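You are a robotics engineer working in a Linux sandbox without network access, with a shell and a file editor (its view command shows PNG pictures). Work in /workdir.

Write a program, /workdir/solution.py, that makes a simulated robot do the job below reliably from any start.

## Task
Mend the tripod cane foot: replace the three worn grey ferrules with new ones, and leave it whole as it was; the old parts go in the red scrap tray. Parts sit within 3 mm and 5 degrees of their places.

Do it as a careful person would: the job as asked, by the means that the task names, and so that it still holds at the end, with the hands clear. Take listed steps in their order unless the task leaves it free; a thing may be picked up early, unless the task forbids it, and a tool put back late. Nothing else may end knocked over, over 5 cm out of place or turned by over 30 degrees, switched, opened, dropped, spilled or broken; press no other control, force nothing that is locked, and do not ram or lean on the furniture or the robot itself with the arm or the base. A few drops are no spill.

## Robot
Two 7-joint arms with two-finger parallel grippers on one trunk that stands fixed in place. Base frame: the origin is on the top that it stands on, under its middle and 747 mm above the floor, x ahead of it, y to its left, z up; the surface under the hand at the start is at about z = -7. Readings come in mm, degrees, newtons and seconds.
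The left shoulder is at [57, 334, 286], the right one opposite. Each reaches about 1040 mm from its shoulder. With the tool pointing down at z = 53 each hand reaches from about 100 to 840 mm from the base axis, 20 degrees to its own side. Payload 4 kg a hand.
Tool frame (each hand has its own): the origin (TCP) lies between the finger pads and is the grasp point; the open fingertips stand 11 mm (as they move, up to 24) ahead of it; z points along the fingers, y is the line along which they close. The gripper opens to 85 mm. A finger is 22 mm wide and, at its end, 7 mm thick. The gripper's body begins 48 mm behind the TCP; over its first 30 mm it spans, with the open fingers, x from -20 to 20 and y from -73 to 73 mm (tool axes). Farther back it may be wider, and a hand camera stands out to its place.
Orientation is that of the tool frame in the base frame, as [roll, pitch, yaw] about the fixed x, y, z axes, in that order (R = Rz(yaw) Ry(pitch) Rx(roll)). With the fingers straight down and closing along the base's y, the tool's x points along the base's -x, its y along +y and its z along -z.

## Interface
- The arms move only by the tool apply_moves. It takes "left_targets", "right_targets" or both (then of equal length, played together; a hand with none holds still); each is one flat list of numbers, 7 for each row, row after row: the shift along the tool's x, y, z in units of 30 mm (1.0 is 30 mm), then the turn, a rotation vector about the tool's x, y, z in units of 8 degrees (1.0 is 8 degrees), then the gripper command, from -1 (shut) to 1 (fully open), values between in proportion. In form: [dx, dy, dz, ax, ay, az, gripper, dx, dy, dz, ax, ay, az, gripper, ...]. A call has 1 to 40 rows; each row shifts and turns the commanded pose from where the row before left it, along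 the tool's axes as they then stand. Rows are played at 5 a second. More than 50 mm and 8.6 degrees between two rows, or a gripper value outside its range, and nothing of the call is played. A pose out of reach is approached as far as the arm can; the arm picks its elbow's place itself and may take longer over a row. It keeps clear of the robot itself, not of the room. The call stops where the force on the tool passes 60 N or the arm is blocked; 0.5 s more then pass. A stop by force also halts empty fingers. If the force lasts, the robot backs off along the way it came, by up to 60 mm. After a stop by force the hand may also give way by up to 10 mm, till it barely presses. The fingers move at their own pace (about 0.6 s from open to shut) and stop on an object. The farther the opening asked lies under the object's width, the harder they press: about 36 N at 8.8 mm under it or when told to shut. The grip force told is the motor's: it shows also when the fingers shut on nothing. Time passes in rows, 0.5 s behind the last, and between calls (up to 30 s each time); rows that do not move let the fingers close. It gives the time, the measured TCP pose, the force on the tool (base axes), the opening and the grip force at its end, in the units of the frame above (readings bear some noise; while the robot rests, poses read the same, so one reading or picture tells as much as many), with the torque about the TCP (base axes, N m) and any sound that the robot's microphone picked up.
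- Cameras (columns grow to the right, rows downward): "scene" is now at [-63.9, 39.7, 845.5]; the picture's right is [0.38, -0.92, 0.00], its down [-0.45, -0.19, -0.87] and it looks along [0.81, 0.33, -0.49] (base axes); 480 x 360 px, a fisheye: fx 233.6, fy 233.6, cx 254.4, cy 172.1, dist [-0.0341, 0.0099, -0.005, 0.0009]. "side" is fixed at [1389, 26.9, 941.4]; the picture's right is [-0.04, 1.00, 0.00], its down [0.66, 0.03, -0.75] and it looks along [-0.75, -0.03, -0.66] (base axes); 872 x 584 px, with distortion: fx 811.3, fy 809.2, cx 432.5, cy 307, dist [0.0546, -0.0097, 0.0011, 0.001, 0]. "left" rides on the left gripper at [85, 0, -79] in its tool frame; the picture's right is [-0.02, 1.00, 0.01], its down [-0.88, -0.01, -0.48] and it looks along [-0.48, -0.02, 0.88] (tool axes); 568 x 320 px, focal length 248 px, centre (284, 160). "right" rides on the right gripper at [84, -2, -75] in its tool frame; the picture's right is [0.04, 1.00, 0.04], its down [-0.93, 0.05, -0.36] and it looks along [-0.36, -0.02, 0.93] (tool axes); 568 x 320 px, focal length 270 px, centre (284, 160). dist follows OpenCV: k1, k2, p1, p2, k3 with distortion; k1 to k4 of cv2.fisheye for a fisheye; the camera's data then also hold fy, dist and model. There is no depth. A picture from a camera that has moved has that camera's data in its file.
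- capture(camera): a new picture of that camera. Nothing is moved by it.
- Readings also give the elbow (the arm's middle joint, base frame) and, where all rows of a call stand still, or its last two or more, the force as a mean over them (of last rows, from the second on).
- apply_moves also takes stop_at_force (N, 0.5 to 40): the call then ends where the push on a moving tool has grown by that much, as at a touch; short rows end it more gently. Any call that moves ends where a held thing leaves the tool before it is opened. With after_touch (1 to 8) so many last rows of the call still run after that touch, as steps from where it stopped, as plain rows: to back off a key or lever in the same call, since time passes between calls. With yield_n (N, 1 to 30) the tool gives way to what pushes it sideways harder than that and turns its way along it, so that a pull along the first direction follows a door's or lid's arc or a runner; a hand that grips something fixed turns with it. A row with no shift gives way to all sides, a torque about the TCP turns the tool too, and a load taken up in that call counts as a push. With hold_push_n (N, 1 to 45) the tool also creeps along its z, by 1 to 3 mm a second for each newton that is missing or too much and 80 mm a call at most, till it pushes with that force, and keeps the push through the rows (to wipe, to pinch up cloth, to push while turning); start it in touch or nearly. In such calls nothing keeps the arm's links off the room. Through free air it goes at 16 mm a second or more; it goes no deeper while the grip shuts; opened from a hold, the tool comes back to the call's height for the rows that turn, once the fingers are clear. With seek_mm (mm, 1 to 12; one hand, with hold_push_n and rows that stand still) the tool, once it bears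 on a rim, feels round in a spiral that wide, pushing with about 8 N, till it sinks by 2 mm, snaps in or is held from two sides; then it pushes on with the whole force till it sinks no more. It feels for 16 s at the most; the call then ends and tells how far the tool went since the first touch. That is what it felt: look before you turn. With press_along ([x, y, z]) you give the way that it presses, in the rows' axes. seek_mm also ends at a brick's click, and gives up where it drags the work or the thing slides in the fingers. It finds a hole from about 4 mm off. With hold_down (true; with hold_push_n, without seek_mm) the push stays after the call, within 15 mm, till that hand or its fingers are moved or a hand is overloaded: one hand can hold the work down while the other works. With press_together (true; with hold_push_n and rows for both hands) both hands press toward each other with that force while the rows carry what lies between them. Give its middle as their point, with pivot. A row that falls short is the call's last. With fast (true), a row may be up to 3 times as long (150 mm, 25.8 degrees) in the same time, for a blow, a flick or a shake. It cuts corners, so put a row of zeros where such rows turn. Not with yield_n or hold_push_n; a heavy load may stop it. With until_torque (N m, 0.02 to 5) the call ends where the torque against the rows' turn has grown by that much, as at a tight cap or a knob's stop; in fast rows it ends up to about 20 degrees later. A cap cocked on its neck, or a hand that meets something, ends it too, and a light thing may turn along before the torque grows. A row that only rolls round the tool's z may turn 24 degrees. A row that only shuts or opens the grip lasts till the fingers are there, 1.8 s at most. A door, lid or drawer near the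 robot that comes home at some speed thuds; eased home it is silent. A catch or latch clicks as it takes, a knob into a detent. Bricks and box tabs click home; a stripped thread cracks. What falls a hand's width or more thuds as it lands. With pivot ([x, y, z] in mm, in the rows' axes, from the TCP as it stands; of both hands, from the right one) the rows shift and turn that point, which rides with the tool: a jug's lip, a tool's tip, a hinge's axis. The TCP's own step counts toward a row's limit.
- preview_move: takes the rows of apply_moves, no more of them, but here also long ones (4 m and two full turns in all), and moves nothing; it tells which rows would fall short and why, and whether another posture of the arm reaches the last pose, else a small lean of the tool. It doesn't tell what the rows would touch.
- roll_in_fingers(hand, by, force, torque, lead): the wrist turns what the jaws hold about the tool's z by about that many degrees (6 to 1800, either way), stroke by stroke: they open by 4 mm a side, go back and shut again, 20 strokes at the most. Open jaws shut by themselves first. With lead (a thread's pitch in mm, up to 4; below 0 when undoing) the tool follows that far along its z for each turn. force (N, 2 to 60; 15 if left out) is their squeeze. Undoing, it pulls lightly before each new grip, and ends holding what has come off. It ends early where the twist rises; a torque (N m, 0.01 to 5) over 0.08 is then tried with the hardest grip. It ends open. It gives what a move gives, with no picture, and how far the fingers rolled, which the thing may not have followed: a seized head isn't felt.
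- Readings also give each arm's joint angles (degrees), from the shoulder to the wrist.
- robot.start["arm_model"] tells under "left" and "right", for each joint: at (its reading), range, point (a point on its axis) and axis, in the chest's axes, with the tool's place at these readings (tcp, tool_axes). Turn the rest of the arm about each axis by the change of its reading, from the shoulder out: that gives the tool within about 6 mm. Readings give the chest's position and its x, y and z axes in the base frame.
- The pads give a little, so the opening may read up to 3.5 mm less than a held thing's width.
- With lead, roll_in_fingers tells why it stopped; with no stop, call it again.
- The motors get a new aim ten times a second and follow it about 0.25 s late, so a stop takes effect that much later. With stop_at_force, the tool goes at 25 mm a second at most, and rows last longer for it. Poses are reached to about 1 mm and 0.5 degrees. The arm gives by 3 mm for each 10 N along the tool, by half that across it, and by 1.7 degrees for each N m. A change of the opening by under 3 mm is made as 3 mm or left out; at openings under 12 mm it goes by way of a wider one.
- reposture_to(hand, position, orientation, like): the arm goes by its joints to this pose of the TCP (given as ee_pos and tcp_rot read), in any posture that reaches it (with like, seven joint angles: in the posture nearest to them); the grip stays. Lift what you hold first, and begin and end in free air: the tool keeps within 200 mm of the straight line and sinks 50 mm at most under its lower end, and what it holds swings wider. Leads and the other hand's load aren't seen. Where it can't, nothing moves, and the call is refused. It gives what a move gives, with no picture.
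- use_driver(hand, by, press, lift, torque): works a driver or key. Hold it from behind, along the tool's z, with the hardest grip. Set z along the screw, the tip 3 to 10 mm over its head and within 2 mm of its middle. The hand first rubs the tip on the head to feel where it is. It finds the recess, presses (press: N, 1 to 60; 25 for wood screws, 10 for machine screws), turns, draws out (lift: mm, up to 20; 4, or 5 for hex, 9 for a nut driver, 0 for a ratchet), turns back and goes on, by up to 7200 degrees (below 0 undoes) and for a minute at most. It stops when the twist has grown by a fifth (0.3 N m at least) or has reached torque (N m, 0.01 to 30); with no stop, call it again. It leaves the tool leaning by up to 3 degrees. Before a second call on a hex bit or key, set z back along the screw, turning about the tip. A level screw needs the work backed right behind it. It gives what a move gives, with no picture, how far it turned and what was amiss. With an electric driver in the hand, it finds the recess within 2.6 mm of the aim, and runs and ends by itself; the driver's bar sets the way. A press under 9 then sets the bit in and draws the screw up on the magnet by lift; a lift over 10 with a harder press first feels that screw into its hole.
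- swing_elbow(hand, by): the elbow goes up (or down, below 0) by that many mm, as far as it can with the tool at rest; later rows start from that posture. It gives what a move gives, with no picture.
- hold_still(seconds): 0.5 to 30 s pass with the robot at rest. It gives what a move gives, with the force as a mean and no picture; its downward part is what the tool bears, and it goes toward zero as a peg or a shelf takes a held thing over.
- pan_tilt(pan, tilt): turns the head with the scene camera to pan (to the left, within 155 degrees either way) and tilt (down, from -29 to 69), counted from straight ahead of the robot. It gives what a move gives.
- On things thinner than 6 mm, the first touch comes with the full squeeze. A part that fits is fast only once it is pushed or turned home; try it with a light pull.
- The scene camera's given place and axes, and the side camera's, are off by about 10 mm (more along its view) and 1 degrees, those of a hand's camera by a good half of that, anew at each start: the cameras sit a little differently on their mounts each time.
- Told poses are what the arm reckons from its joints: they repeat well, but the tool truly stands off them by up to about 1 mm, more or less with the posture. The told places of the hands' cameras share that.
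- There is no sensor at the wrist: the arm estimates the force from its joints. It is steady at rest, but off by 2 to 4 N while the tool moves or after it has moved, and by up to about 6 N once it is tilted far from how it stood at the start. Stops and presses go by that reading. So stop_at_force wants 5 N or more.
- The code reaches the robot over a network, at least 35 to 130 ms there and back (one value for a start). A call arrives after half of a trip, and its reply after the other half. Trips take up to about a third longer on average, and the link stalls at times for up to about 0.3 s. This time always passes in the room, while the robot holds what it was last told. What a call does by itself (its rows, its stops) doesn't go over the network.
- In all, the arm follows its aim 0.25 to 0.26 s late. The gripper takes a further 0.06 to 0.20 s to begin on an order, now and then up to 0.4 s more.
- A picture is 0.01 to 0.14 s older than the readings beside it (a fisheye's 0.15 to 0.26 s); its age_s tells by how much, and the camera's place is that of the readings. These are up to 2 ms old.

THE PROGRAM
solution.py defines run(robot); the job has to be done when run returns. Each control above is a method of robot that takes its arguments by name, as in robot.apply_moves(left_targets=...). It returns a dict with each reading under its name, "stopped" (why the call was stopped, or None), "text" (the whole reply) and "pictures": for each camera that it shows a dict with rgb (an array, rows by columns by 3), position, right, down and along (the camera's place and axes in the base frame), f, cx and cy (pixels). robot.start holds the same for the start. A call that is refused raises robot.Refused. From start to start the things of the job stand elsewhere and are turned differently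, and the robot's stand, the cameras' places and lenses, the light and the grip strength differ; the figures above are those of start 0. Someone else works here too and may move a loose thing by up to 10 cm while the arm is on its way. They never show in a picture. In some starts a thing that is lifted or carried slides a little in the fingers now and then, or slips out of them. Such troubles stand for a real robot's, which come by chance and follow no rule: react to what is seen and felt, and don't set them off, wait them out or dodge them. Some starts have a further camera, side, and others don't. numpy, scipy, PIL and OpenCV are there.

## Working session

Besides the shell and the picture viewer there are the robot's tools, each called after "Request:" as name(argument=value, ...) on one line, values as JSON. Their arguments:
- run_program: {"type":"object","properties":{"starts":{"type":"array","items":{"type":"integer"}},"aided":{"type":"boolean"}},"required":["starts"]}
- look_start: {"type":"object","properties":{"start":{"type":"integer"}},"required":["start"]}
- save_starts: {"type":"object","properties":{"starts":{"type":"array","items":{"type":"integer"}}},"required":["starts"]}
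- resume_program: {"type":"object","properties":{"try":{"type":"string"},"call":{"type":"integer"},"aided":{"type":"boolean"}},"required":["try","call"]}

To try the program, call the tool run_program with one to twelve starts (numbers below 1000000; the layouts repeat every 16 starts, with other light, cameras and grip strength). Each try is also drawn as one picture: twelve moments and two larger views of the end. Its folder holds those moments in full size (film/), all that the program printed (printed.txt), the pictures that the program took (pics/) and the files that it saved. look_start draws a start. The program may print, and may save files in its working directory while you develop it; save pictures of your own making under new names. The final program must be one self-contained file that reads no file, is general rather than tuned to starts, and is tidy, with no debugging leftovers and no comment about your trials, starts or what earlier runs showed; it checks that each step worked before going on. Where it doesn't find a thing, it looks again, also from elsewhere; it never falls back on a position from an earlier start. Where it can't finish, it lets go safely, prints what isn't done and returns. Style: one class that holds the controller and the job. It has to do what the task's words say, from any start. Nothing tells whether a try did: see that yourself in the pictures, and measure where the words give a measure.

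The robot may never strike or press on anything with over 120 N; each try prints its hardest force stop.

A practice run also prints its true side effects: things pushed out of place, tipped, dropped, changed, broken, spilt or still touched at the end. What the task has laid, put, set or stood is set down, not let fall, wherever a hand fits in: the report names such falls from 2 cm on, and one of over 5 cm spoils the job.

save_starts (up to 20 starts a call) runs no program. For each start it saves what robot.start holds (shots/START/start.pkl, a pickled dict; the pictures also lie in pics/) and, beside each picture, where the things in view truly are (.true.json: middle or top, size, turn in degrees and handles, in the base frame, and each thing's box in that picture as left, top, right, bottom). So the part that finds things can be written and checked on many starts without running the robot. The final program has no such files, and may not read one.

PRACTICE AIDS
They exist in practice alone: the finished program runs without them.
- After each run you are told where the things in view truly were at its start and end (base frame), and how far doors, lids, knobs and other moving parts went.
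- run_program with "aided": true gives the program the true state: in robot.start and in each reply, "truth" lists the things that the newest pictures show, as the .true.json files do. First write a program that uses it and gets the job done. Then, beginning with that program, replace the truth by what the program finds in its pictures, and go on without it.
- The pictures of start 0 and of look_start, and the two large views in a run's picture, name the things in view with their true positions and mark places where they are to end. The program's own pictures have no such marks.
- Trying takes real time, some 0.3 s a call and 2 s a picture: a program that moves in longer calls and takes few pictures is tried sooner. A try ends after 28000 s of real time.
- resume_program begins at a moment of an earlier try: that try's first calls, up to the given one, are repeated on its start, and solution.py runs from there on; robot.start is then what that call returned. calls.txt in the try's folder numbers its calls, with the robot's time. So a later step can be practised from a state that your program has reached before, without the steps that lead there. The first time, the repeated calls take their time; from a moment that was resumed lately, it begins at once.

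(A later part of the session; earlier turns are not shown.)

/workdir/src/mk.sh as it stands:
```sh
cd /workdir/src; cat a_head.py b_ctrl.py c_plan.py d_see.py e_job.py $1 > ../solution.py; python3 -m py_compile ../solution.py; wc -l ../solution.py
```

```bash
cd /workdir; cat src/d_see.py
```

```text
    # ------------------------------------------------------------------ seeing

    @staticmethod
    def told_camera(picture):
        return np.array(picture["position"], float), np.array([picture[k] for k in ("right", "down", "along")]).T

    def camera(self, view):
        """Place and axes of a picture's camera, corrected for how it really sits on its bracket."""
        place, axes = self.told_camera(view)
        error = self.mount_error[view["hand"]]
        return place + axes @ error[:3], axes @ Rotation.from_rotvec(error[3:], degrees=True).as_matrix()

    def project(self, view, points):
        place, axes = self.camera(view)
        q = (points - place) @ axes
        return q[..., :2] / np.maximum(q[..., 2:], 1.0) * view["f"] + [view["cx"], view["cy"]]

    def sample(self, view, points):
        """The colours seen toward a 2-D array of points, and which of them are in plain view."""
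        at = self.project(view, points).astype(np.float32)
        return cv2.remap(view["rgb"], at, None, cv2.INTER_LINEAR), cv2.remap(view["free"], at, None, 0) > 0

    @staticmethod
    def grid(middle, reach, pitch):
        x, y = np.meshgrid(*[np.arange(-reach, reach + pitch / 2, pitch)] * 2, indexing="ij")
        return middle + np.dstack([x, y, 0 * x])

    def see(self, hand):
        """A picture from a hand's camera, with a mask of what its fingers and their load leave free."""
        view = dict(self.robot.capture(camera=hand)["pictures"][hand], hand=hand)
        view["rgb"] = cv2.GaussianBlur(np.asarray(view["rgb"], np.float32), (0, 0), 0.6)
        view["free"] = np.pad(np.ones(np.subtract(view["rgb"].shape[:2], 4), np.uint8), 2)
        p, R = self.pose(hand)
        y, tip, hulls = self.width(hand) / 2, self.fingertip(self.width(hand)) + 2, []
        for side, part in itertools.product((-1, 1), ([(y - 1, tip), (y + 10, tip), (y - 1, -20), (y + 19, -15)],
                                                      [(y - 1, -18), (y + 32, -14), (78, -58), (8, -58)])):
            corners = np.array([(x, side * b, z) for b, z in part for x in ((-12, 12) if z > 0 else (-19, 19))])
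            hulls.append(p + corners @ R.T)
        if self.held[hand] is not None:
            points, normals = self.outline(view, self.carried(hand))
            hulls.append(points + 2 * normals)
        for hull in hulls:
            cv2.fillConvexPoly(view["free"], cv2.convexHull(self.project(view, hull).astype(np.int32)), 0)
        return view

    def view_pose(self, hand, point, distance, R):
        """The tool pose that shows a point in the middle of the picture's free part."""
        place, axes = self.mount[hand]
        ahead = unit(unit(24 * UP - place) + unit(axes @ [0, -0.6, 1]))
        return point - R @ (place + distance * ahead), R

    def look(self, hand, point, distance, turn=0.0, lean=20.0):
        """Take a picture of a point, with the tool as near to that turn and lean as the arm likes."""
        side = azimuth(point - SHOULDER[hand]) - 15 * SIDE[hand] + turn
        choices = []
        for aside, more in itertools.product(range(-45, 46, 15), range(-20, 31, 5)):
            p, R = self.view_pose(hand, point, distance, orient(side + aside, lean + more))
            p += over(self.clear_height() - p[2]) * UP
            choices.append((self.strain(hand, p, R) + abs(aside) / 5 + abs(more) / 2, (p, R)))
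        self.enter(hand, min(choices, key=lambda choice: choice[0])[1])
        return self.see(hand)

    def spots(self, view, middle, reach, pitch):
        """Where the light, dark-rimmed spot of a worn tread shows at the height of `middle`, best first."""
        ground = self.grid(middle, reach, pitch)
        colours, free = self.sample(view, ground)
        radius = np.linalg.norm(self.grid(0, 9, pitch), axis=2)
        pattern = np.interp(radius, [4.4, 5.1, 6.0, 6.7], [1, -0.6, -0.6, 0]).astype(np.float32)
        pattern = cv2.GaussianBlur(pattern, (0, 0), 0.9 * np.linalg.norm(view["position"] - middle) / view["f"] / pitch)
        match = np.pad(cv2.matchTemplate(colours.mean(axis=2), pattern, cv2.TM_CCOEFF_NORMED), len(pattern) // 2)
        free = ndimage.minimum_filter(free, len(pattern) * 3 // 4)
        found = []
        for i, j in np.argwhere((match == ndimage.maximum_filter(match, len(pattern))) & (match > 0.68) & free):
            lines = match[i - 1:i + 2, j], match[i, j - 1:j + 2]
            finer = [(c - a) / max(4 * b - 2 * a - 2 * c, 1e-6) for a, b, c in lines]
            found.append((match[i, j], ground[i, j] + pitch * np.r_[finer, 0]))
        return [spot for _, spot in sorted(found, key=lambda pair: -pair[0])[:15]]

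    def three_spots(self, view, middle, reach):
        """The three worn treads of the foot, in counter-clockwise order from the one nearest the robot."""
        for trio in itertools.combinations(self.spots(view, middle, reach, 1.0), 3):
            sides = np.linalg.norm(trio - np.roll(trio, 1, axis=0), axis=1) / (LEG_CIRCLE * 3 ** 0.5)
            if abs(sides.mean() - 1) < 0.14 and np.ptp(sides) < 0.05:
                trio = sorted(trio, key=lambda spot: azimuth(spot - np.mean(trio, axis=0)))
                return np.roll(trio, -np.argmin([spot[0] for spot in trio]), axis=0)
        return None

    def calibrate(self, views):
        """Find the foot and the cameras' true seats together, from the worn spots in many pictures."""
        marks = []
        for view in views:
            found = {leg: self.spots(view, self.tread(leg), 36, 0.5) for leg in range(3)}
            legs = [leg for leg in found if found[leg]]
            if len(legs) > 1:
                marks.append((view, legs, self.project(view, np.array([found[leg][0] for leg in legs]))))
        if any(sum(view["hand"] == hand for view, _, _ in marks) < 3 for hand in HANDS):
            raise Setback("the worn ferrules were not seen from enough sides")

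        def misfit(x):
            self.hub, self.yaw = x[:3], x[3]
            self.mount_error = {"left": x[4:10], "right": x[10:16]}
            off = [x[4:16] / np.tile(np.repeat([5.0, 0.7], 3), 2), x[16:] / 0.4]
            for (view, legs, pixels), sway in zip(marks, x[16:].reshape(-1, 3)):
                off.append((self.project(view, sway + [self.tread(leg) for leg in legs]) - pixels).ravel() / 0.2)
            return np.concatenate(off)

        first = np.r_[self.hub, self.yaw, np.zeros(12 + 3 * len(marks))]
        off = misfit(optimize.least_squares(misfit, first, loss="soft_l1", f_scale=2.0).x)
        if np.median(abs(off)) > 2:
            raise Setback("the pictures of the foot do not agree")
        treads = [self.fit(views, (self.tread(leg), UP), "worn", (2, 2, 0, 0, 0, 0), 2.5)[0][0] for leg in range(3)]
        self.spot_offset = np.mean(treads, axis=0) - self.hub
        self.hub = self.hub + self.spot_offset

    def outline(self, view, pose):
        """Points on a ferrule's outline as a picture shows it, and the directions leading out of it."""
        depth, radius = np.array(PROFILE).T[:, :, None, None]
        skin = pose[0] + (radius * heading(np.arange(0, 360, 3)) - depth * UP).reshape(-1, 3) @ frame(pose[1]).T
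        rays = unit(skin - self.camera(view)[0])
        flat = rays @ frame(unit(rays.mean(axis=0)))
        sector = azimuth(flat) // 7.5
        order = np.lexsort((flat[:, 2], sector))
        outermost = order[np.unique(sector[order], return_index=True)[1]]
        rays = rays[outermost]
        return skin[outermost], unit(np.cross(np.roll(rays, -2, axis=0) - np.roll(rays, 2, axis=0), rays))

    def edges(self, view, points, normals, reach, dark):
        """How far out from each outline point the picture's edge lies, its contrast, and whether it is in view."""
        pixel = np.linalg.norm(points[0] - view["position"]) / view["f"]
        steps = np.arange(-reach - 2 * pixel, reach + 2.1 * pixel, pixel / 4)
        colours, free = self.sample(view, points[:, None] + steps[:, None] * normals[:, None])
        rise = ndimage.gaussian_filter1d(colours, 3, axis=1, order=1) * 12
        rise = rise.mean(axis=2) if dark else np.linalg.norm(rise, axis=2) / 3 ** 0.5
        inside = np.roll(colours.mean(axis=2), 7, axis=1) + 15
        peak = (rise == ndimage.maximum_filter1d(rise, 5, axis=1)) & (abs(steps) <= reach)
        contrast = peak * rise / (inside if dark else colours.mean(axis=2) / 2 + 8)
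        at = np.argmax(np.tanh(contrast / 0.3) * (1 - 0.4 * abs(steps) / reach), axis=1)
        return steps[at], contrast[np.arange(len(at)), at], free[np.arange(len(at)), at]

    def fit(self, views, pose, kind, slack=(10, 10, 0, 0, 0, 0), reach=8.0):
        """Move a pose, by about its slack along and about x, y and z, until its outline lies on edges.

        Returns it with the share of its visible outline that then does."""
        (tread, axis), slack, change = pose, np.array(slack, float), np.zeros(6)
        for reach in np.geomspace(reach, 1.5, 5):
            rows, offs, weights = [], [], []
            for view in views:
                points, normals = self.outline(view, pose)
                off, contrast, free = self.edges(view, points, normals, reach, kind == "new")
                rows.append(np.c_[normals, np.radians(np.cross(points - self.middle(pose), normals))][free] * slack)
                offs.append(off[free])
                weights.append(np.clip(contrast[free] / 0.12 - 0.6, 0, 1))
            rows, offs, weights = map(np.concatenate, (rows, offs, weights))
            step = np.zeros(6)
            for _ in range(4):
                trust = weights / (1 + ((offs - rows @ step) * 4 / reach) ** 2) / (reach / 2) ** 2
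                step = np.linalg.solve(rows.T * trust @ rows + np.eye(6), rows.T @ (trust * offs) - change)
            change += step
            turned = Rotation.from_rotvec(change[3:] * slack[3:], degrees=True).apply(axis)
            pose = tread + change[:3] * slack[:3] + HEIGHT / 2 * (turned - axis), turned
        return pose, weights @ (abs(offs - rows @ step) < 1.0) / max(len(offs), 20)

    def blobs(self, views, kind, middle, reach):
        """Places at the height of `middle` where something of a ferrule's size stands out, best first."""
        ground = self.grid(middle, reach + 40, 2.0)
        total, count = np.zeros((2, *ground.shape[:2]))
        core = cv2.getStructuringElement(cv2.MORPH_ELLIPSE, (9, 9))
        for view in views:
            colours, free = self.sample(view, ground)
            if free.any():
                colours[~free] = np.median(colours[free], axis=0)
                change = np.log((colours + 10) / (cv2.medianBlur(colours.astype(np.uint8), 45) + 10.0))
                lighter = change.mean(axis=2)
                odd = -lighter if kind == "new" else (2 * abs(lighter) + 12 * change.std(axis=2)) * (lighter > -0.7)
                total += free * cv2.GaussianBlur(cv2.erode(np.tanh(over(odd)), core), (0, 0), 2)
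                count += free
        score = total / np.maximum(count, min(2, len(views))) * (np.linalg.norm(ground - middle, axis=2) <= reach)
        peaks = (score == ndimage.maximum_filter(score, 13)) & (score > 0.2)
        return ground[peaks][np.argsort(-score[peaks])]

    def kind_of(self, views, ferrule):
        """Whether a ferrule is black or grey beside the rest of the pictures."""
        shades = []
        for view in views:
            colours, free = self.sample(view, self.grid(ferrule[0] - 12 * ferrule[1], 8, 2))
            if free.any():
                shades.append(np.median(colours[free]) / np.percentile(view["rgb"][::4, ::4], 75))
        return shades and ("new" if np.median(shades) < 0.45 else "worn")

    def red(self, view, points):
        """Which points look red, and which are in plain view."""
        colours, free = self.sample(view, points)
        colours /= np.percentile(view["rgb"][::4, ::4], 75)
        return free & (colours[..., 0] > 1.45 * colours[..., 1:].mean(axis=2) + 0.03), free

    def find_tray(self, view, slack=9.0):
        """Take the tray's place from a picture. Returns whether it shows the tray whole."""
        ground = self.grid(self.hub + (TRAY_RIM - BOARD_DEPTH) * UP, 420, 2.0)
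        red, _ = self.red(view, ground)
        patches, n = ndimage.label(ndimage.binary_dilation(ndimage.binary_opening(red), iterations=9))
        for patch in range(1, n + 1):
            middle, size, angle = cv2.minAreaRect(ground[red & (patches == patch)][:, :2].astype(np.float32))
            if np.abs(sorted(size)[::-1] - 2 * TRAY_HALF).max() < slack:
                self.tray = np.r_[middle, self.board() + TRAY_FLOOR], angle + 90 * (size[0] < size[1])
                return True
        return False

    def treads(self, views, kind, middle, reach):
        """The treads of a kind that show at the height of `middle`."""
        if kind == "worn":
            spots = [(view, spot + self.spot_offset) for view in views for spot in self.spots(view, middle, reach, 0.7)]
            return [spot for view, spot in spots if self.fit([view], (spot, UP), kind, (1, 1, 0, 0, 0, 0), 2)[1] > 0.35]
        fits = [self.fit(views, (blob + 8 * UP, UP), kind, (10, 10, 1, 0, 0, 0))
                for blob in self.blobs(views, kind, middle - 8 * UP, reach)[:8]]
        return [pose[0] for pose, share in fits if share > 0.55 and self.kind_of(views, pose) == kind]

    def locate_foot(self, views):
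        """Take the foot's place from the ferrules that it wears. Returns the kind seen on each leg."""
        marks = [(tread, kind) for kind in ("worn", "new") for tread in self.treads(views, kind, self.hub, LEG_CIRCLE + 120)]
        choices = []
        for (a, _), (b, _) in itertools.permutations(marks, 2):
            turn = wrap(3 * (azimuth(b - a) - 150 - self.yaw)) / 3
            if abs(np.linalg.norm(b - a) - LEG_CIRCLE * 3 ** 0.5) < 4 and abs(turn) < 25:
                hub = (a + b) / 2 + np.cross(UP, unit(b - a)) * LEG_CIRCLE / 2
                choices.append([(leg, tread, kind) for leg in range(3) for tread, kind in marks
                                if np.linalg.norm(hub + LEG_CIRCLE * heading(self.yaw + turn + 120 * leg) - tread) < 4])
        if not choices:
            return {}
        legs, treads, kinds = zip(*max(choices, key=len))
        spokes = LEG_CIRCLE * self.spoke(np.array(legs))
        spread = treads - np.mean(treads, axis=0)
        self.yaw += np.degrees(np.arctan2(np.cross(spokes, spread)[:, 2].sum(), dot(spokes, spread).sum()))
        self.hub = self.hub + LEVEL * np.mean(treads - self.tread(np.array(legs)), axis=0)
        return dict(zip(legs, kinds))

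    def leg_end(self, view, leg):
        """Where the round, chamfered end of a bare leg shows near its place, if it does."""
        ground = self.grid(self.tread(leg) - LEG_END_DEPTH * UP, 13, 0.25)
        colours, free = self.sample(view, ground)
        slope = np.stack(np.gradient(cv2.GaussianBlur(np.log(colours + 10), (0, 0), 2), axis=(0, 1)), axis=-1)
        score = np.zeros((33, 33))
        for x, y, _ in heading(np.arange(0, 360, 7.5)):
            edge = np.linalg.norm(slope @ [x, y], axis=2) - np.linalg.norm(slope @ [y, -x], axis=2)
            for radius in (LEG_END, TUBE):
                i, j = round(36 + 4 * radius * x), round(36 + 4 * radius * y)
                score += np.tanh(over(edge * free)[i:i + 33, j:j + 33] / 0.05) / 48
        return ground[36:-36, 36:-36].reshape(-1, 3)[np.argmax(score)] if score.max() > 0.78 else None

    def refind(self, view, ferrule, kind):
        """A ferrule's exact pose, from a close picture."""
        if kind == "worn" and ferrule[1][2] > 0.9:
            for tread in self.treads([view], kind, ferrule[0], 24):
                return tread, UP
        else:
            pose, share = self.fit([view], ferrule, kind, (8, 8, 0, 0, 0, 10))
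            if share > 0.5 and self.kind_of([view], pose) == kind:
                return pose
        raise Setback(f"a {kind} ferrule is not where it was")

    def in_hand(self, hand):
        """Make sure that the ferrule is still held, and see how a new one sits."""
        (p, R), pose, held = self.pose(hand), self.carried(hand), self.held[hand]
        self.held[hand] = None
        there = self.width(hand) > NECK
        if self.load == "new":
            view = self.see(hand)
            pose, share = self.fit([view], pose, "new", (1.5, 1.5, 1.5, 3, 3, 3), 6)
            there = share > 0.4 and self.kind_of([view], pose) == "new"
            held = R.T @ (pose[0] - p), R.T @ pose[1]
        if not there:
            raise Setback(f"a {self.load} ferrule is no longer in the fingers")
        self.held[hand] = held

    def loose(self, views, kind, count):
        """Up to so many ferrules of a kind that stand or lie about."""
        found = []
        for blob in self.blobs(views, kind, self.hub + (HEAD - BOARD_DEPTH) * UP, 480)[:12]:
            if len(found) < count and all(np.linalg.norm(blob - self.middle(other)) > 22 for other in found):
                fits = []
                for axis in [UP, -UP, *LYING]:
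                    fits.append(self.fit(views, (blob + HEIGHT / 2 * axis, axis), kind, (10, 10, 6, 0, 0, 25), 10))
                    if not 0.15 < fits[0][1] < 0.8:
                        break
                pose, share = max(fits, key=lambda fit: fit[1])
                if share > 0.5 and self.kind_of(views, pose) == kind and abs(self.middle(pose)[2] - blob[2]) < 20:
                    found.append(pose)
        return found

    def tray_shows(self, view):
        """Whether a close picture shows red inside the tray's rim and none around it."""
        ring = [(a, b) for a, b in itertools.product(np.linspace(-1, 1, 15), repeat=2) if max(abs(a), abs(b)) == 1]
        points = [[self.in_tray(*(TRAY_HALF + margin) * at) for at in ring] for margin in (-6, 25)]
        red, free = self.red(view, np.array(points) + (TRAY_RIM - TRAY_FLOOR) * UP)
        return red[0].sum() > 0.7 * free[0].sum() and red[1].sum() <= 0.12 * free[1].sum()
```

```bash
cd /workdir; cat src/e_job.py; cat src/z_dev.py; cat src/mkres.py; cat src/x2.py
```

```text
    # ------------------------------------------------------------------ the job

    def survey(self):
        """Find the foot, then go round it with both cameras. Returns the pictures."""
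        self.hub = None
        for (x, y), hand in itertools.product(((520, 0), (520, 160), (520, -160), (380, 0), (660, 0)), HANDS):
            middle = np.array([x, y, BOARD_DEPTH + BOARD_THICKNESS / 2])
            trio = self.three_spots(self.look(hand, middle, 400), middle, 300)
            if trio is not None:
                self.hub = trio.mean(axis=0)
                self.yaw = azimuth(trio[0] - self.hub)
                views = [self.look(side, self.hub, 280, turn, lean) for side in (hand, OTHER[hand])
                         for turn, lean in ((-70, 20), (0, 15), (0, 50), (70, 20))]
                self.calibrate(views)
                return views
        raise Setback("no foot with three worn ferrules was seen")

    def look_at_foot(self, hand):
        if not any(self.locate_foot([self.look(hand, self.hub, distance, turn)]) for distance, turn in ((300, 0), (340, 50))):
            raise Setback("the cane foot is not where it was")

    def look_at_tray(self, hand):
        for distance, turn in ((270, 0), (350, 0), (420, 40)):
            if self.find_tray(self.look(hand, self.tray[0] + TRAY_RIM * UP, distance, turn, 25)):
                return
        raise Setback("the tray is not where it was")

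    def take_stock(self):
        """See where the foot, the tray and all six ferrules are, looking farther afield while any is missing."""
        if self.spot_offset is None:
            views = self.survey()
        else:
            views = [self.look(hand, self.hub, 310, turn, lean) for hand in HANDS for turn, lean in ((-35, 20), (35, 40))]
        afield = [("left", 0, 190), ("right", 0, -190), ("left", -200, 40), ("right", 200, -40), ("left", 0, 370)]
        for hand, x, y in afield + [(None, 0, 0)]:
            worn_by = self.locate_foot(views)
            if worn_by and any(self.find_tray(view, slack) for slack in (5, 10, 25) for view in views):
                self.wears = [worn_by.get(leg, "bare") for leg in range(3)]
                self.spares, self.scrap = (self.loose(views, kind, 3 - self.wears.count(kind)) for kind in ("new", "worn"))
                if len(worn_by) + len(self.spares + self.scrap) == 6 or hand is None:
                    if not self.stands:
                        self.lay_out()
                    return
            if hand:
                views += [self.look(hand, self.hub + [x, y, -BOARD_DEPTH], 370, turn, lean) for turn, lean in ((-40, 15), (40, 40))]
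        raise Setback("the cane foot or the tray was not found")

    def commit(self, cost, hand, pose, what):
        if cost > FEASIBLE:
            raise Setback(f"no hand can get at {what}")
        self.aimed = [(hand, *pose)]

    def team_up(self, leg, pulling):
        """Take a fresh look at the foot and share a leg's work between the hands."""
        self.look_at_foot(OTHER[self.plan_pair(leg, pulling)[1]])
        cost, hand, held, R, hold = self.plan_pair(leg, pulling)
        self.commit(cost, hand, (self.tread(leg) - R @ held[0], R), "a leg")
        return hand, held, R, OTHER[hand], hold

    def aim_at(self, hand, ferrule, held, R, kind):
        """Close in on a ferrule with open fingers, looking on the way. Returns the pose that puts `held` onto it."""
        self.opening[hand] = 50
        for go, back in ((self.travel, None), (self.move, 45)):
            go(hand, self.backed_off((ferrule[0] - R @ held[0], R), back))
            ferrule = self.refind(self.see(hand), ferrule, kind)
            R = align(R @ held[1], ferrule[1]) @ R
        return ferrule[0] - R @ held[0], R

    def reach_round(self, hand, grasp):
        """Go the last of the way to a grasp gently."""
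        self.move(hand, self.backed_off(grasp, 33))
        if self.feel(hand, grasp, 8):
            raise Setback("the fingers met something on their way in")
        self.move(hand, grasp)

    def bear_on(self, hand, pose):
        """Set the shut fingertips down on something."""
        self.move(hand, (pose[0] + 14 * UP, pose[1]))
        free = self.force(hand)
        if not self.feel(hand, (pose[0] - 10 * UP, pose[1])):
            raise Setback("the fingertips found nothing to press on")
        self.rest[hand] = free

    def pick_up(self, ferrule, kind, plan):
        """Lift a loose ferrule, a new one so lightly that its mouth stays round. Returns the hand that has it."""
        cost, hand, lean, grasp = plan
        self.commit(cost, hand, grasp, f"a loose {kind} ferrule")
        held = self.hold(lean, ferrule)
        self.park(OTHER[hand])
        self.reach_round(hand, self.aim_at(hand, ferrule, held, grasp[1], kind))
        self.grip(hand, 0 if kind == "worn" else 2 * (HEAD if ferrule[1][2] > -0.7 else NECK) - 3.5)
        self.held[hand], self.load, self.rest_axes = held, kind, alike(ferrule[1])
        self.spares, self.scrap = ([other for other in lot if other is not ferrule] for lot in (self.spares, self.scrap))
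        p, R = self.pose(hand)
        self.move(hand, (p + 10 * UP, R), self.backed_off((p, R), 60), step=15)
        self.in_hand(hand)
        return hand

    def set_down(self, hand, places):
        """Lower the carried ferrule onto one of the places until it rests there. Returns that place."""
        cost, (p, R), place = self.best(hand, self.held[hand], places)
        self.commit(cost, hand, (p, R), "a place to set a ferrule down")
        self.enter(hand, self.backed_off((p, R), 55))
        if self.is_in_tray(self.middle(place)) and not self.tray_shows(self.see(hand)):
            raise Setback("the tray is not where it was")
        self.move(hand, (p + 30 * UP, R), step=15)
        self.feel(hand, (p - 14 * UP, R), 5)
        if self.pose(hand)[0][2] > p[2] + 16:
            raise Setback("something is in the way of setting a ferrule down")
        self.let_go(hand, 46)
        return place

    def discard(self, hand):
        """Set a worn ferrule into the tray, or on the board for a new grasp if this one cannot get there."""
        self.look_at_tray(hand)
        self.in_hand(hand)
        places = self.tray_places(self.rest_axes)
        if self.best(hand, self.held[hand], places)[0] > FEASIBLE:
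            places = self.bench_places(self.rest_axes)
        self.scrap.append(self.set_down(hand, places))

    def pull_off(self, leg):
        """One hand holds the leg, the other draws its ferrule off. Returns that hand."""
        hand, held, R, helper, hold = self.team_up(leg, pulling=True)
        self.opening[helper] = 34
        self.enter(helper, self.backed_off(hold, 33))
        self.reach_round(helper, hold)
        self.rest[helper] = self.force(helper)
        if abs(self.grip(helper, 0) - 2 * TUBE) > 3:
            raise Setback("the leg is not between the fingers")
        self.reach_round(hand, self.aim_at(hand, (self.tread(leg), UP), held, R, "worn"))
        self.settle_elbow(hand, 15)
        self.rest[hand] = self.force(hand)
        if self.grip(hand, 0) < NECK:
            raise Setback("the worn ferrule is not between the fingers")
        start, anchor = self.pose(hand)[0], self.pose(helper)[0]
        for _ in range(16):
            stopped = self.nudge({hand: self.yield_to(hand) * LEVEL + 3.5 * UP, helper: anchor - self.pose(helper)[0] - 2.5 * UP})
            risen = (self.pose(hand)[0] - start - self.pose(helper)[0] + anchor)[2]
            if risen > 12 and abs(self.force(hand)[2]) < 8 and self.width(hand) > NECK:
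                self.seated[leg] = False
            if stopped or not self.seated[leg] or self.force(hand)[2] < -54 or self.width(hand) < NECK:
                break
        if self.seated[leg] or self.width(hand) < NECK:
            raise Setback("the worn ferrule did not come off")
        self.wears[leg] = "bare"
        self.held[hand], self.load, self.rest_axes = held, "worn", [UP]
        del self.rest[hand]
        self.unload()
        self.move(hand, (self.pose(hand)[0] * LEVEL + (start[2] + 45) * UP, R), step=8)
        self.move(hand, self.backed_off(self.pose(hand), 50))
        self.let_go(helper, 34)
        return hand

    def fetch_spare(self, leg):
        """Pick up a new ferrule for a leg, first standing one on its mouth if need be. Returns the hand that has it."""
        if not self.spares:
            raise Setback("no new ferrule was found")
        for _ in range(4):
            choices = []
            for spare in self.spares:
                goals = [[(self.tread(leg), UP)]] if spare[1][2] > 0.9 else [
                    self.bench_places(axes, spare[0]) for axes in ([UP], LYING, [-UP])]
                for rank, places in enumerate(goals):
                    plan = self.plan_carry(spare, places)
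                    choices.append((plan[0] + FEASIBLE * (rank + (len(goals) > 1)), spare, plan, places))
            _, spare, plan, places = min(choices, key=lambda choice: choice[0])
            if spare[1][2] > 0.9:
                self.look_at_foot(plan[1])
                return self.pick_up(spare, "new", plan)
            self.spares.append(self.set_down(self.pick_up(spare, "new", plan), places))
        raise Setback("a new ferrule could not be stood on its mouth")

    def slide_on(self, hand, leg):
        """Lower the carried ferrule over a leg's end, trying a little to each side where it meets the rim."""
        def above(tread, height):
            turn = align(R @ self.held[hand][1], UP) @ R
            return tread + height * UP - turn @ self.held[hand][0], turn

        cost, (p, R), _ = self.best(hand, self.held[hand], [(self.tread(leg), UP)])
        self.commit(cost, hand, (p, R), "the bare leg")
        self.travel(hand, self.backed_off(self.view_pose(hand, self.tread(leg), 170, R)))
        end = self.leg_end(self.see(hand), leg)
        if end is None:
            self.look_at_foot(hand)
            self.travel(hand, above(self.tread(leg), 65))
        target = self.tread(leg) if end is None else end + LEG_END_DEPTH * UP
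        for aside in [0, *2.5 * heading(range(0, 360, 60)), *5 * heading(range(0, 360, 36))]:
            self.move(hand, above(target + aside, 34), step=15)
            self.in_hand(hand)
            self.move(hand, above(target + aside, 30))
            any(self.feel(hand, above(target + aside, height)) for height in (22, 14, 1))
            if self.carried(hand)[0][2] < target[2] + 9 and self.width(hand) > 2 * HEAD - 2:
                self.wears[leg] = "new"
                self.let_go(hand, 50)
                return
            self.move(hand, above(target + aside, 34), step=10)
        raise Setback("the new ferrule did not find the leg")

    def press_home(self, leg):
        """One hand keeps the foot from tipping while the other pushes the ferrule until it snaps or bears all the push."""
        hand, tip, R, helper, hold = self.team_up(leg, pulling=False)
        self.opening[helper] = 0
        self.enter(helper, self.backed_off(hold, 30))
        self.bear_on(helper, hold)
        self.nudge({helper: self.yield_to(helper, 20)})
        pose = self.aim_at(hand, (self.tread(leg), UP), tip, R, "new")
        self.grip(hand, 0)
        self.bear_on(hand, pose)
        for _ in range(20):
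            push = self.force(hand)[2]
            if push > 52 and self.pose(hand)[0][2] < pose[0][2] + 3:
                self.seated[leg] = True
            if self.seated[leg] or push > 52 or self.pose(hand)[0][2] < pose[0][2] - 9:
                break
            if self.nudge({hand: self.yield_to(hand) * LEVEL - 3.5 * UP, helper: self.yield_to(helper, np.clip(push + 8, 20, 48))}):
                break
        self.withdraw()
        if not self.seated[leg]:
            raise Setback("the new ferrule did not snap home")

    def withdraw(self):
        """Take the hands off the foot, the upper one first."""
        self.unload()
        for hand in sorted(self.rest, key=lambda hand: -self.pose(hand)[0][2]):
            self.let_go(hand, self.width(hand) + 17 if self.width(hand) > 5 else 0)
            if self.rest:
                self.park(hand)

    def clear_away(self):
        """Leave the work safely: let go of the foot, set down what is carried and take both hands aside."""
        for hand in HANDS:
            if self.held[hand] is not None:
                p, R = self.pose(hand)
                with contextlib.suppress(Setback):
                    self.move(hand, (p + 40 * UP, R), step=10)
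                    self.in_hand(hand)
            if self.rest and hand not in self.rest:
                self.park(hand)
        self.withdraw()
        for hand in HANDS:
            if self.held[hand] is not None and self.load == "worn":
                self.discard(hand)
            elif self.held[hand] is not None:
                self.set_down(hand, self.bench_places(self.rest_axes))
        for hand in HANDS:
            self.park(hand)

    def strays(self):
        return [ferrule for ferrule in self.scrap if not self.is_in_tray(self.middle(ferrule))]

    def undone(self):
        open_legs = sum(wears != "new" or not seated for wears, seated in zip(self.wears, self.seated))
        missing = 3 - len(self.scrap) + len(self.strays())
        return ([f"{open_legs} of the legs lack a new ferrule that is pressed home"] * (open_legs > 0)
                + [f"{missing} of the worn ferrules are not in the scrap tray"] * (missing > 0))

    def work(self):
        for stray in self.strays():
            self.discard(self.pick_up(stray, "worn", self.plan_carry(stray, self.tray_places(alike(stray[1])))))
        for self.leg in sorted(range(3), key=lambda leg: self.wears[leg] == "worn"):
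            if self.wears[self.leg] == "worn":
                self.discard(self.pull_off(self.leg))
            if self.wears[self.leg] == "bare":
                self.seated[self.leg] = False
                self.slide_on(self.fetch_spare(self.leg), self.leg)
            if not self.seated[self.leg]:
                self.press_home(self.leg)

    def run(self):
        for _ in range(ATTEMPTS):
            try:
                self.clear_away()
                self.take_stock()
                if not self.undone():
                    break
                self.work()
            except (Setback, self.robot.Refused) as why:
                print("Setback:", why)
                self.failed, self.aimed = self.failed + self.aimed, []
        for _ in range(3):
            with contextlib.suppress(Setback, self.robot.Refused):
                self.clear_away()
                break
        print("Not done: " + "; ".join(self.undone()) if self.undone() else "Done: new ferrules fitted, worn ones in the tray.")


def run(robot):
    FerruleSwap(robot).run()


# ---- development wrapper: logs calls and pictures
import pickle, sys, time, traceback
class Spy:
    def __init__(s, robot):
        s.r = robot; s.start = robot.start; s.Refused = robot.Refused; s.log = open("log.txt", "w"); s.n = 0; s.job = None; s.caps = []
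    def where(s):
        f = sys._getframe(2); names = []
        while f:
            if f.f_code.co_name not in ("run", "play", "call", "<module>") and "self" in f.f_locals and f.f_locals["self"] is s.job and f.f_code.co_name[0] != "<": names.append(f.f_code.co_name)
            f = f.f_back
        return "/".join(names[::-1])
    def __getattr__(s, name):
        def call(**kw):
            w = s.where(); s.n += 1
            try:
                o = getattr(s.r, name)(**kw)
            except s.Refused as e:
                print(s.n, w, "REFUSED", e, file=s.log, flush=True); raise
            j = s.job
            if name == "capture":
                h = kw["camera"]; pic = dict(o["pictures"][h]); pic["rgb"] = cv2.imencode(".png", pic["rgb"])[1]
                pickle.dump(dict(n=s.n, where=w, hand=h, pic=pic, truth=o.get("truth"), now={k: v for k, v in j.now.items() if k not in ("pictures", "truth", "arm_model")},
                                 state={k: v for k, v in vars(j).items() if k not in ("robot", "now")}), open(f"cap_{s.n:03d}.pkl", "wb"))
                tr = [(t["name"][0], *map(int, t["centre"]), t["tilt"]) for t in o.get("truth") or [] if "ferrule" in t["name"] and (t["centre"][2] > 40 or t["tilt"] > 3)]
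                print(s.n, w, h, tr or "", file=s.log, flush=True)
                return o
            hands = [h for h in HANDS if h + "_targets" in kw or kw.get("hand") == h]
            extra = [l for l in o["text"].split("\n") if not l.startswith(("left_", "right_", "clock", "chest", "head ", "stop")) and "joints allow" not in l]
            r = lambda v, d=0: " ".join(f"{x:.{d}f}" for x in v)
            print(s.n, f"t{o['clock']:.0f}", w, " | ".join(f"{h[0]} p {r(o[h+'_ee_pos'],1)} r {r(o[h+'_tcp_rot'])} F {r(o[h+'_contact_force'])} w {o[h+'_grip_width']} {o[h+'_gripper_force']:.0f}"
                  + (f" q {r(o[h+'_joint angles'])} de {o[h+'_elbow'][2]-j.posture(h, np.array(o[h+'_ee_pos']), Rotation.from_euler('xyz', o[h+'_tcp_rot'], degrees=True).as_matrix())[0][2]:.0f}" if "travel" in w or "park" in w or "elbow" in w else "") for h in hands), (o["stopped"] or "").split(";")[0].replace("the force on the tool changed by as much as was asked","touch"), extra or "", file=s.log, flush=True)
            return o
        return call
def run(robot):
    spy = Spy(robot); job = FerruleSwap(spy); spy.job = job; t = time.process_time()
    import builtins
    globals()["print"] = lambda *a, **k: builtins.print(*a, **k) if "file" in k else (builtins.print(spy.n, *a), builtins.print("####", *a, file=spy.log, flush=True))
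    job.run()
    print("end", job.wears, "cpu", round(time.process_time() - t))
# mkres.py capfile experiment.py parts... : builds solution.py that restores the state of a capture and runs exp(job)
import sys,pickle,base64
c=pickle.load(open(sys.argv[1],'rb')); st={k:v for k,v in c['state'].items() if k not in ('views',)}
src=''.join(open(f).read() for f in sys.argv[3:])+open('z_dev.py').read().replace("    job.run()","    vars(job).update(pickle.loads(__import__('base64').b64decode(STATE))); spy.n = %d; exp(job)"%(c['n']-1))
open('../solution.py','w').write(src+'\nSTATE=%r\n'%base64.b64encode(pickle.dumps(st))+open(sys.argv[2]).read())
def exp(j):
    h='left'; j.held[h]=j.hold(20,(np.zeros(3),UP))
    for o in (27,23,18,0):
        j.grip(h,o); j.in_hand(h); print(o,j.width(h),j.now['left_gripper_force'],j.held[h])
    try: j.slide_on(h,j.leg)
    except Setback as e: print(e)
    j.see(h)
```

```bash
cd /workdir; sh src/mk.sh; cat src/off.py src/t5.py src/t6.py src/t1.py; cat lg.sh; ls runs
```

```text
1105 ../solution.py
# offline harness on recorded captures
import sys,time,pickle,glob,os; sys.path.insert(0,'/workdir')
exec(''.join(open('/workdir/src/'+f).read() for f in('a_head.py','b_ctrl.py','c_plan.py','d_see.py')))
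from caps import caps,mosaic
np.set_printoptions(suppress=True,linewidth=200,precision=2)
class Fake: start=pickle.load(open('/workdir/shots/14/start.pkl','rb'))
def view(j,c):
    j.now=c['now']; j.robot.capture=lambda camera:{'pictures':{camera:c['pic']}}; j.held=dict(c['state']['held']); return j.see(c['hand'])
def true(c,kind=''): return [t for t in c['truth'] if 'ferrule' in t['name'] and t['name'].startswith(kind)]
def calibrated(d,verbose=False):
    C=caps(d); j=FerruleSwap(Fake()); V=[view(j,c) for c in C if c['where'].startswith('survey')]
    if os.path.exists(d+'/cal.pkl') and not verbose:
        j.hub,j.yaw,j.mount_error=pickle.load(open(d+'/cal.pkl','rb'))
        j.spot_offset=np.mean([j.fit(V,(j.tread(l),UP),'worn',(2,2,0,0,0,0),2.5)[0][0]-j.tread(l) for l in range(3)],0); j.hub=j.hub+j.spot_offset; return j,C,V
    T=[j.three_spots(v,np.array([520.,0,112]),300) for v in V]; t=[t for t in T if t is not None][0]
    j.hub=t.mean(0); j.yaw=azimuth(t[0]-j.hub); r=j.calibrate(V)
    pickle.dump((j.hub,j.yaw,j.mount_error),open(d+'/cal.pkl','wb'))
    if verbose:
        off,marks=r; W=np.array([t['centre'] for t in true(C[3],'worn')]); n=12+3*len(marks)
        print(d[-9:],"".join("-+"[t is not None] for t in T),''.join(str(len(m[1])) for m in marks),'err',j.hub-W.mean(0)-18.7*UP,'sway %.2f px %.2f'%(off[12:n].std()*.4,off[n:].std()*.2),*j.mount_error.values())
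    return j,C,V
RUNS=[d for d in sorted(glob.glob('/workdir/runs/01[345]*')) if len(glob.glob(d+'/cap*'))>20]
rng=np.random.default_rng(0)
def restore(c):
    j=FerruleSwap(Fake()); vars(j).update(c['state']); j.now=c['now']; return j
def stocks(d):
    "groups of consecutive take_stock captures after the survey"
    G=[[]]
    for c in caps(d):
        if c['where'].startswith('take_stock/look'): G[-1].append(c)
        elif G[-1]: G.append([])
    return [g for g in G if g]
def draw(j,v,P,text=''):
    pts,nr=j.outline(v,P); px=j.project(v,pts); c=px.mean(0); s=90/np.ptp(px,axis=0).max()
    im=cv2.warpAffine(v['rgb'],np.array([[s,0,75-s*c[0]],[0,s,75-s*c[1]]]),(150,150)).astype('u1'); fr=j.sample(v,pts[None])[1][0]
    for p,f in zip((px-c)*s+75,fr): cv2.circle(im,tuple(np.round(p).astype(int)),0,(0,255,0) if f else (255,0,0),-1)
    cv2.putText(im,text,(2,12),0,.4,(255,255,0)); return im
from off import *
for d in sorted(glob.glob('/workdir/runs/018*')):
    for g in stocks(d)[:3]:
        j=restore(g[0]); V=[view(j,c) for c in g[:4]]; o=[]
        T={tuple(t['centre']):t for c in g[:4] for t in true(c) if t['centre'][2]<60}
        B={k:j.blobs(V,k,j.hub+(HEAD-BOARD_DEPTH)*UP,480) for k in('new','worn')}
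        for m,t in T.items():
            k=t['name'].split()[0]
            if k=='new' and t['tilt']<5: continue
            dist=np.linalg.norm((B[k]-m)[:,:2],axis=1); i=np.argmin(dist)
            F=[j.fit(V,(B[k][i]+18.5*a,a),k,(10,10,6,0,0,25),10) for a in [UP,-UP,*LYING]]; P=max(F,key=lambda f:f[1])[0]
            o.append('%s t%d #%d d%.0f [%.2f %.2f %.2f] e%.0f %s|'%(k[0],t['tilt'],i,dist[i],F[0][1],F[1][1],max(f[1] for f in F[2:]),np.linalg.norm(j.middle(P)-m),j.kind_of(V,P)[:1]))
        print(d[-4:],g[0]['n'],len(g),*o)
from off import *
from caps import load
ims=[]
for d,k in (('3202',2),('3203',0),('3208',0)):
    g=stocks('/workdir/runs/018_start'+d)[k]; j=restore(g[0]); V=[view(j,c) for c in g[:4]]
    for v in V[:4]:
        px=j.project(v,j.tray[0]); s=2.2
        ims.append(cv2.warpAffine(v['rgb']*(.6+.4*v['free'][...,None]),np.array([[s,0,130-s*px[0]],[0,s,100-s*px[1]]]),(260,200)).astype('u1'))
    if d=='3202':
      for v in V:
        px=j.project(v,np.array([549,48,19.])); s=3
        ims.append(cv2.warpAffine(v['rgb'],np.array([[s,0,130-s*px[0]],[0,s,100-s*px[1]]]),(260,200)).astype('u1'))
for d,n in (('3202',273),('3202',275),('3205',266),('3205',268)):
    try:
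        c=load(f'/workdir/runs/018_start{d}/cap_{n}.pkl'); ims.append(cv2.resize(c['pic']['rgb'][:,76:492],(260,200),interpolation=cv2.INTER_AREA)); print(c['p'],[t['centre'] for t in true(c,'new')])
    except Exception as e: print(e)
mosaic(ims,4)
from off import *
E={'new':[],'worn':[]}
for d in RUNS:
    j,C,V=calibrated(d); o=[]; t0=time.time()
    o+=[j.locate_foot(V[2:10]), [s for s in (5,10,25) if any(j.find_tray(v,s) for v in V[2:10])][:1], len(j.loose(V[2:10],'new',3)), '%.0fs'%(time.time()-t0)]
    o[0]=''.join(x[0] for x in o[0].values())
    for c in C:
        v=view(j,c); w=c['where']
        if w.endswith('aim_at/see'):
            k='worn' if w.startswith('pull') else 'new'; p,R=j.pose(c['hand']); b=unit(UP-R[:,2])
            Ts=[np.array(t['centre'])+18.6*UP for t in true(c,k)]
            T=min(Ts,key=lambda t:np.linalg.norm(np.cross(t-p,b)))
            try: E[k].append(R.T@(j.refind(v,(T+rng.normal(0,2.5,3)*LEVEL,UP),k)[0]-T))
            except Setback: o.append('MISS%d%s'%(c['n'],k))
        if w.startswith('discard/look'): o.append('T%d'%j.find_tray(v))
        if w.startswith('discard/set_down/see'):
            t=j.tray; r=str(int(j.tray_shows(v)))+':'
            for a in range(0,360,90): j.tray=(t[0]+30*heading(a),t[1]); r+=str(int(j.tray_shows(v)))
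            j.tray=t; o.append(r)
        if w=='press_home/look/see': o.append(''.join(x[0] for x in j.locate_foot([v]).values()))
    print(d[-5:],*o)
for k in E: e=np.array(E[k]); print(k,len(e),e.mean(0),e.std(0),abs(e).max(0))
# lg.sh run from to
awk -v a=$2 -v b=$3 '$1=="####"{if(n>=a&&n<=b)print;next}{n=$1+0} n>=a&&n<=b' runs/$1/log.txt | sed -E 's/(work|clear_away|take_stock)\///; s/enter\///; s/travel\//t\//; s/settle_elbow/elb/; s/\[\(.*\)\]//; s/\.[0-9] / /g; s/stopped in row/row/' | cut -c1-${4:-170}
002_start14
003_start0
005_start14
006_start0
007_start14
008_start14
009_start14
010_start14
011_start14
012_start14
013_start14
014_start1
014_start10
014_start12
014_start4
014_start5
014_start9
015_start1600
015_start1601
015_start1602
015_start1603
015_start1606
015_start1607
015_start1608
015_start1611
015_start1612
015_start1613
016_start1603
017_start1600
017_start1601
017_start1607
017_start1613
018_start3201
018_start3202
018_start3203
018_start3204
018_start3205
018_start3206
018_start3208
018_start3209
018_start3210
018_start3211
018_start3212
018_start3214
019_start3202
```

View /workdir/start0/pics/000_side.png

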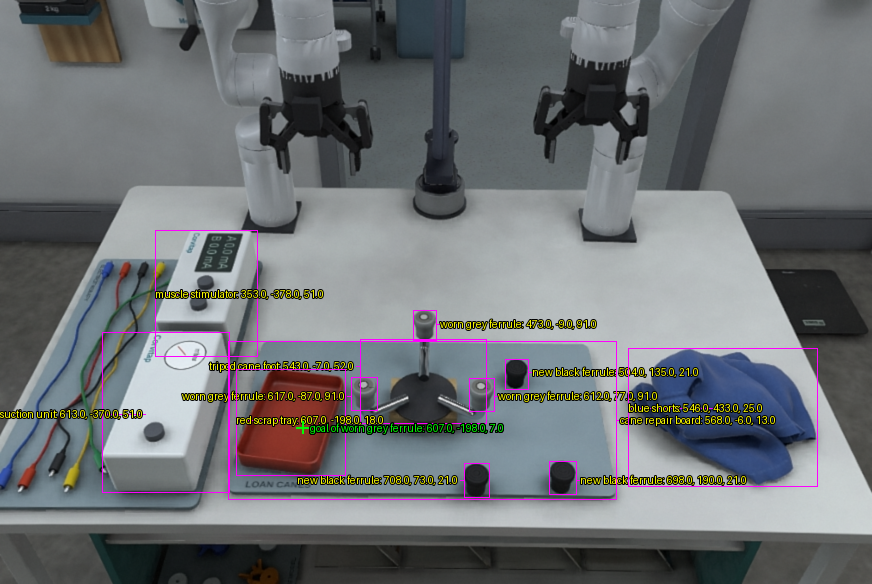

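```bash
cd /workdir/src; python3 t6.py; cat ../caps.py; time python3 t5.py
```

```text
[601.4  44.8 176.4] [[591.0, 37.0, 22.0], [552.0, 47.0, 22.0], [399.0, -43.0, 92.0]]
[595.8  42.1  87. ] [[591.0, 37.0, 22.0], [552.0, 47.0, 22.0], [399.0, -43.0, 92.0]]
[604.7 121.6 174. ] [[598.0, 95.0, 19.0], [621.0, -61.0, 89.0], [457.0, -63.0, 89.0]]
[600.8 106.   83.5] [[598.0, 95.0, 19.0], [621.0, -61.0, 89.0], [457.0, -63.0, 89.0]]
import pickle,glob,numpy as np,cv2
from scipy.spatial.transform import Rotation as Rot
def load(f):
    c=pickle.load(open(f,'rb')); c['pic']['rgb']=cv2.imdecode(c['pic']['rgb'],1); c['file']=f; h=c['hand']
    c['p']=np.array(c['now'][h+'_ee_pos']); c['R']=Rot.from_euler('xyz',c['now'][h+'_tcp_rot'],degrees=True).as_matrix(); return c
def caps(d): return [load(f) for f in sorted(glob.glob(d+'/cap_*.pkl'))]
def mosaic(ims,cols,name='/workdir/m0.png',gamma=.8):
    H=max(i.shape[0] for i in ims); W=max(i.shape[1] for i in ims)
    ims=[np.pad(i,((0,H-i.shape[0]),(0,W-i.shape[1]),(0,0))) for i in ims]; ims+=[ims[0]*0]*(-len(ims)%cols)
    im=np.vstack([np.hstack(ims[i:i+cols]) for i in range(0,len(ims),cols)])
    cv2.imwrite(name,(255*(im[...,::-1]/255.)**gamma).astype('u1'))
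3201 336 4 w t0 #1 d14 [0.81 0.52 0.62] e2 w| w t0 #2 d11 [0.83 0.55 0.48] e1 w| w t0 #0 d12 [0.85 0.49 0.46] e1 w|
3202 205 14 n t69 #1 d43 [0.85 0.46 0.29] e40 n| w t0 #1 d11 [0.54 0.41 0.52] e4 w| w t0 #0 d10 [0.45 0.51 0.42] e7 w|
3202 284 14 n t71 #1 d44 [0.76 0.45 0.30] e41 n| w t0 #1 d11 [0.53 0.42 0.48] e3 w| w t0 #0 d12 [0.42 0.50 0.45] e6 w|
3202 447 4 n t80 #4 d9 [0.34 0.26 0.60] e3 n| w t0 #1 d11 [0.46 0.43 0.46] e13 w| w t0 #2 d6 [0.71 0.43 0.38] e1 w| w t0 #0 d11 [0.42 0.52 0.43] e6 w|
3203 308 32 w t0 #12 d12 [0.38 0.49 0.50] e14 w| w t0 #0 d11 [0.79 0.48 0.48] e3 w| w t0 #1 d11 [0.82 0.47 0.43] e5 w|
3204 170 4 w t0 #1 d10 [0.59 0.40 0.58] e3 w| w t0 #0 d6 [0.90 0.72 0.41] e2 w|
3204 339 4 w t0 #1 d10 [0.86 0.49 0.65] e2 w| w t0 #2 d8 [0.80 0.55 0.45] e0 w| w t0 #0 d9 [0.78 0.59 0.53] e2 w|
3205 280 4 w t0 #2 d10 [0.51 0.61 0.46] e4 w| w t0 #1 d11 [0.84 0.58 0.56] e3 w| w t0 #0 d10 [0.86 0.59 0.61] e3 w|
3205 361 14 w t0 #14 d13 [0.31 0.38 0.41] e11 w| w t0 #0 d10 [0.87 0.60 0.57] e2 w| w t0 #1 d6 [0.79 0.60 0.46] e2 w|
3206 91 4 w t0 #0 d9 [0.74 0.59 0.42] e1 w|
3206 352 4 w t0 #2 d14 [0.91 0.60 0.50] e2 w| w t0 #1 d12 [0.78 0.60 0.49] e1 w| w t0 #0 d11 [0.80 0.64 0.53] e1 w|
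3208 304 4 w t0 #7 d4 [0.50 0.36 0.47] e3 w| w t0 #0 d9 [0.53 0.44 0.37] e6 w| w t0 #3 d5 [0.55 0.39 0.44] e3 w|
3209 316 4 w t0 #0 d8 [0.79 0.45 0.42] e3 w| w t0 #2 d10 [0.77 0.43 0.46] e5 w| w t0 #1 d9 [0.81 0.49 0.49] e5 w|
3210 345 4 w t0 #1 d10 [0.86 0.53 0.54] e3 w| w t0 #2 d11 [0.86 0.64 0.51] e3 w| w t0 #0 d12 [0.85 0.54 0.51] e3 w|
3211 347 4 w t0 #0 d10 [0.59 0.52 0.46] e1 w| w t0 #2 d2 [0.63 0.30 0.38] e2 w| w t0 #1 d2 [0.63 0.48 0.38] e1 w|
3212 329 4 w t0 #2 d14 [0.78 0.50 0.49] e2 w| w t0 #0 d10 [0.85 0.50 0.45] e1 w| w t0 #1 d10 [0.86 0.50 0.59] e1 w|
3214 308 10 w t0 #21 d2 [0.77 0.46 0.42] e2 w| w t0 #1 d11 [0.48 0.60 0.48] e4 w| w t0 #0 d8 [0.77 0.53 0.48] e2 w|
real	0m16.467s
user	0m16.514s
sys	0m0.413s
```

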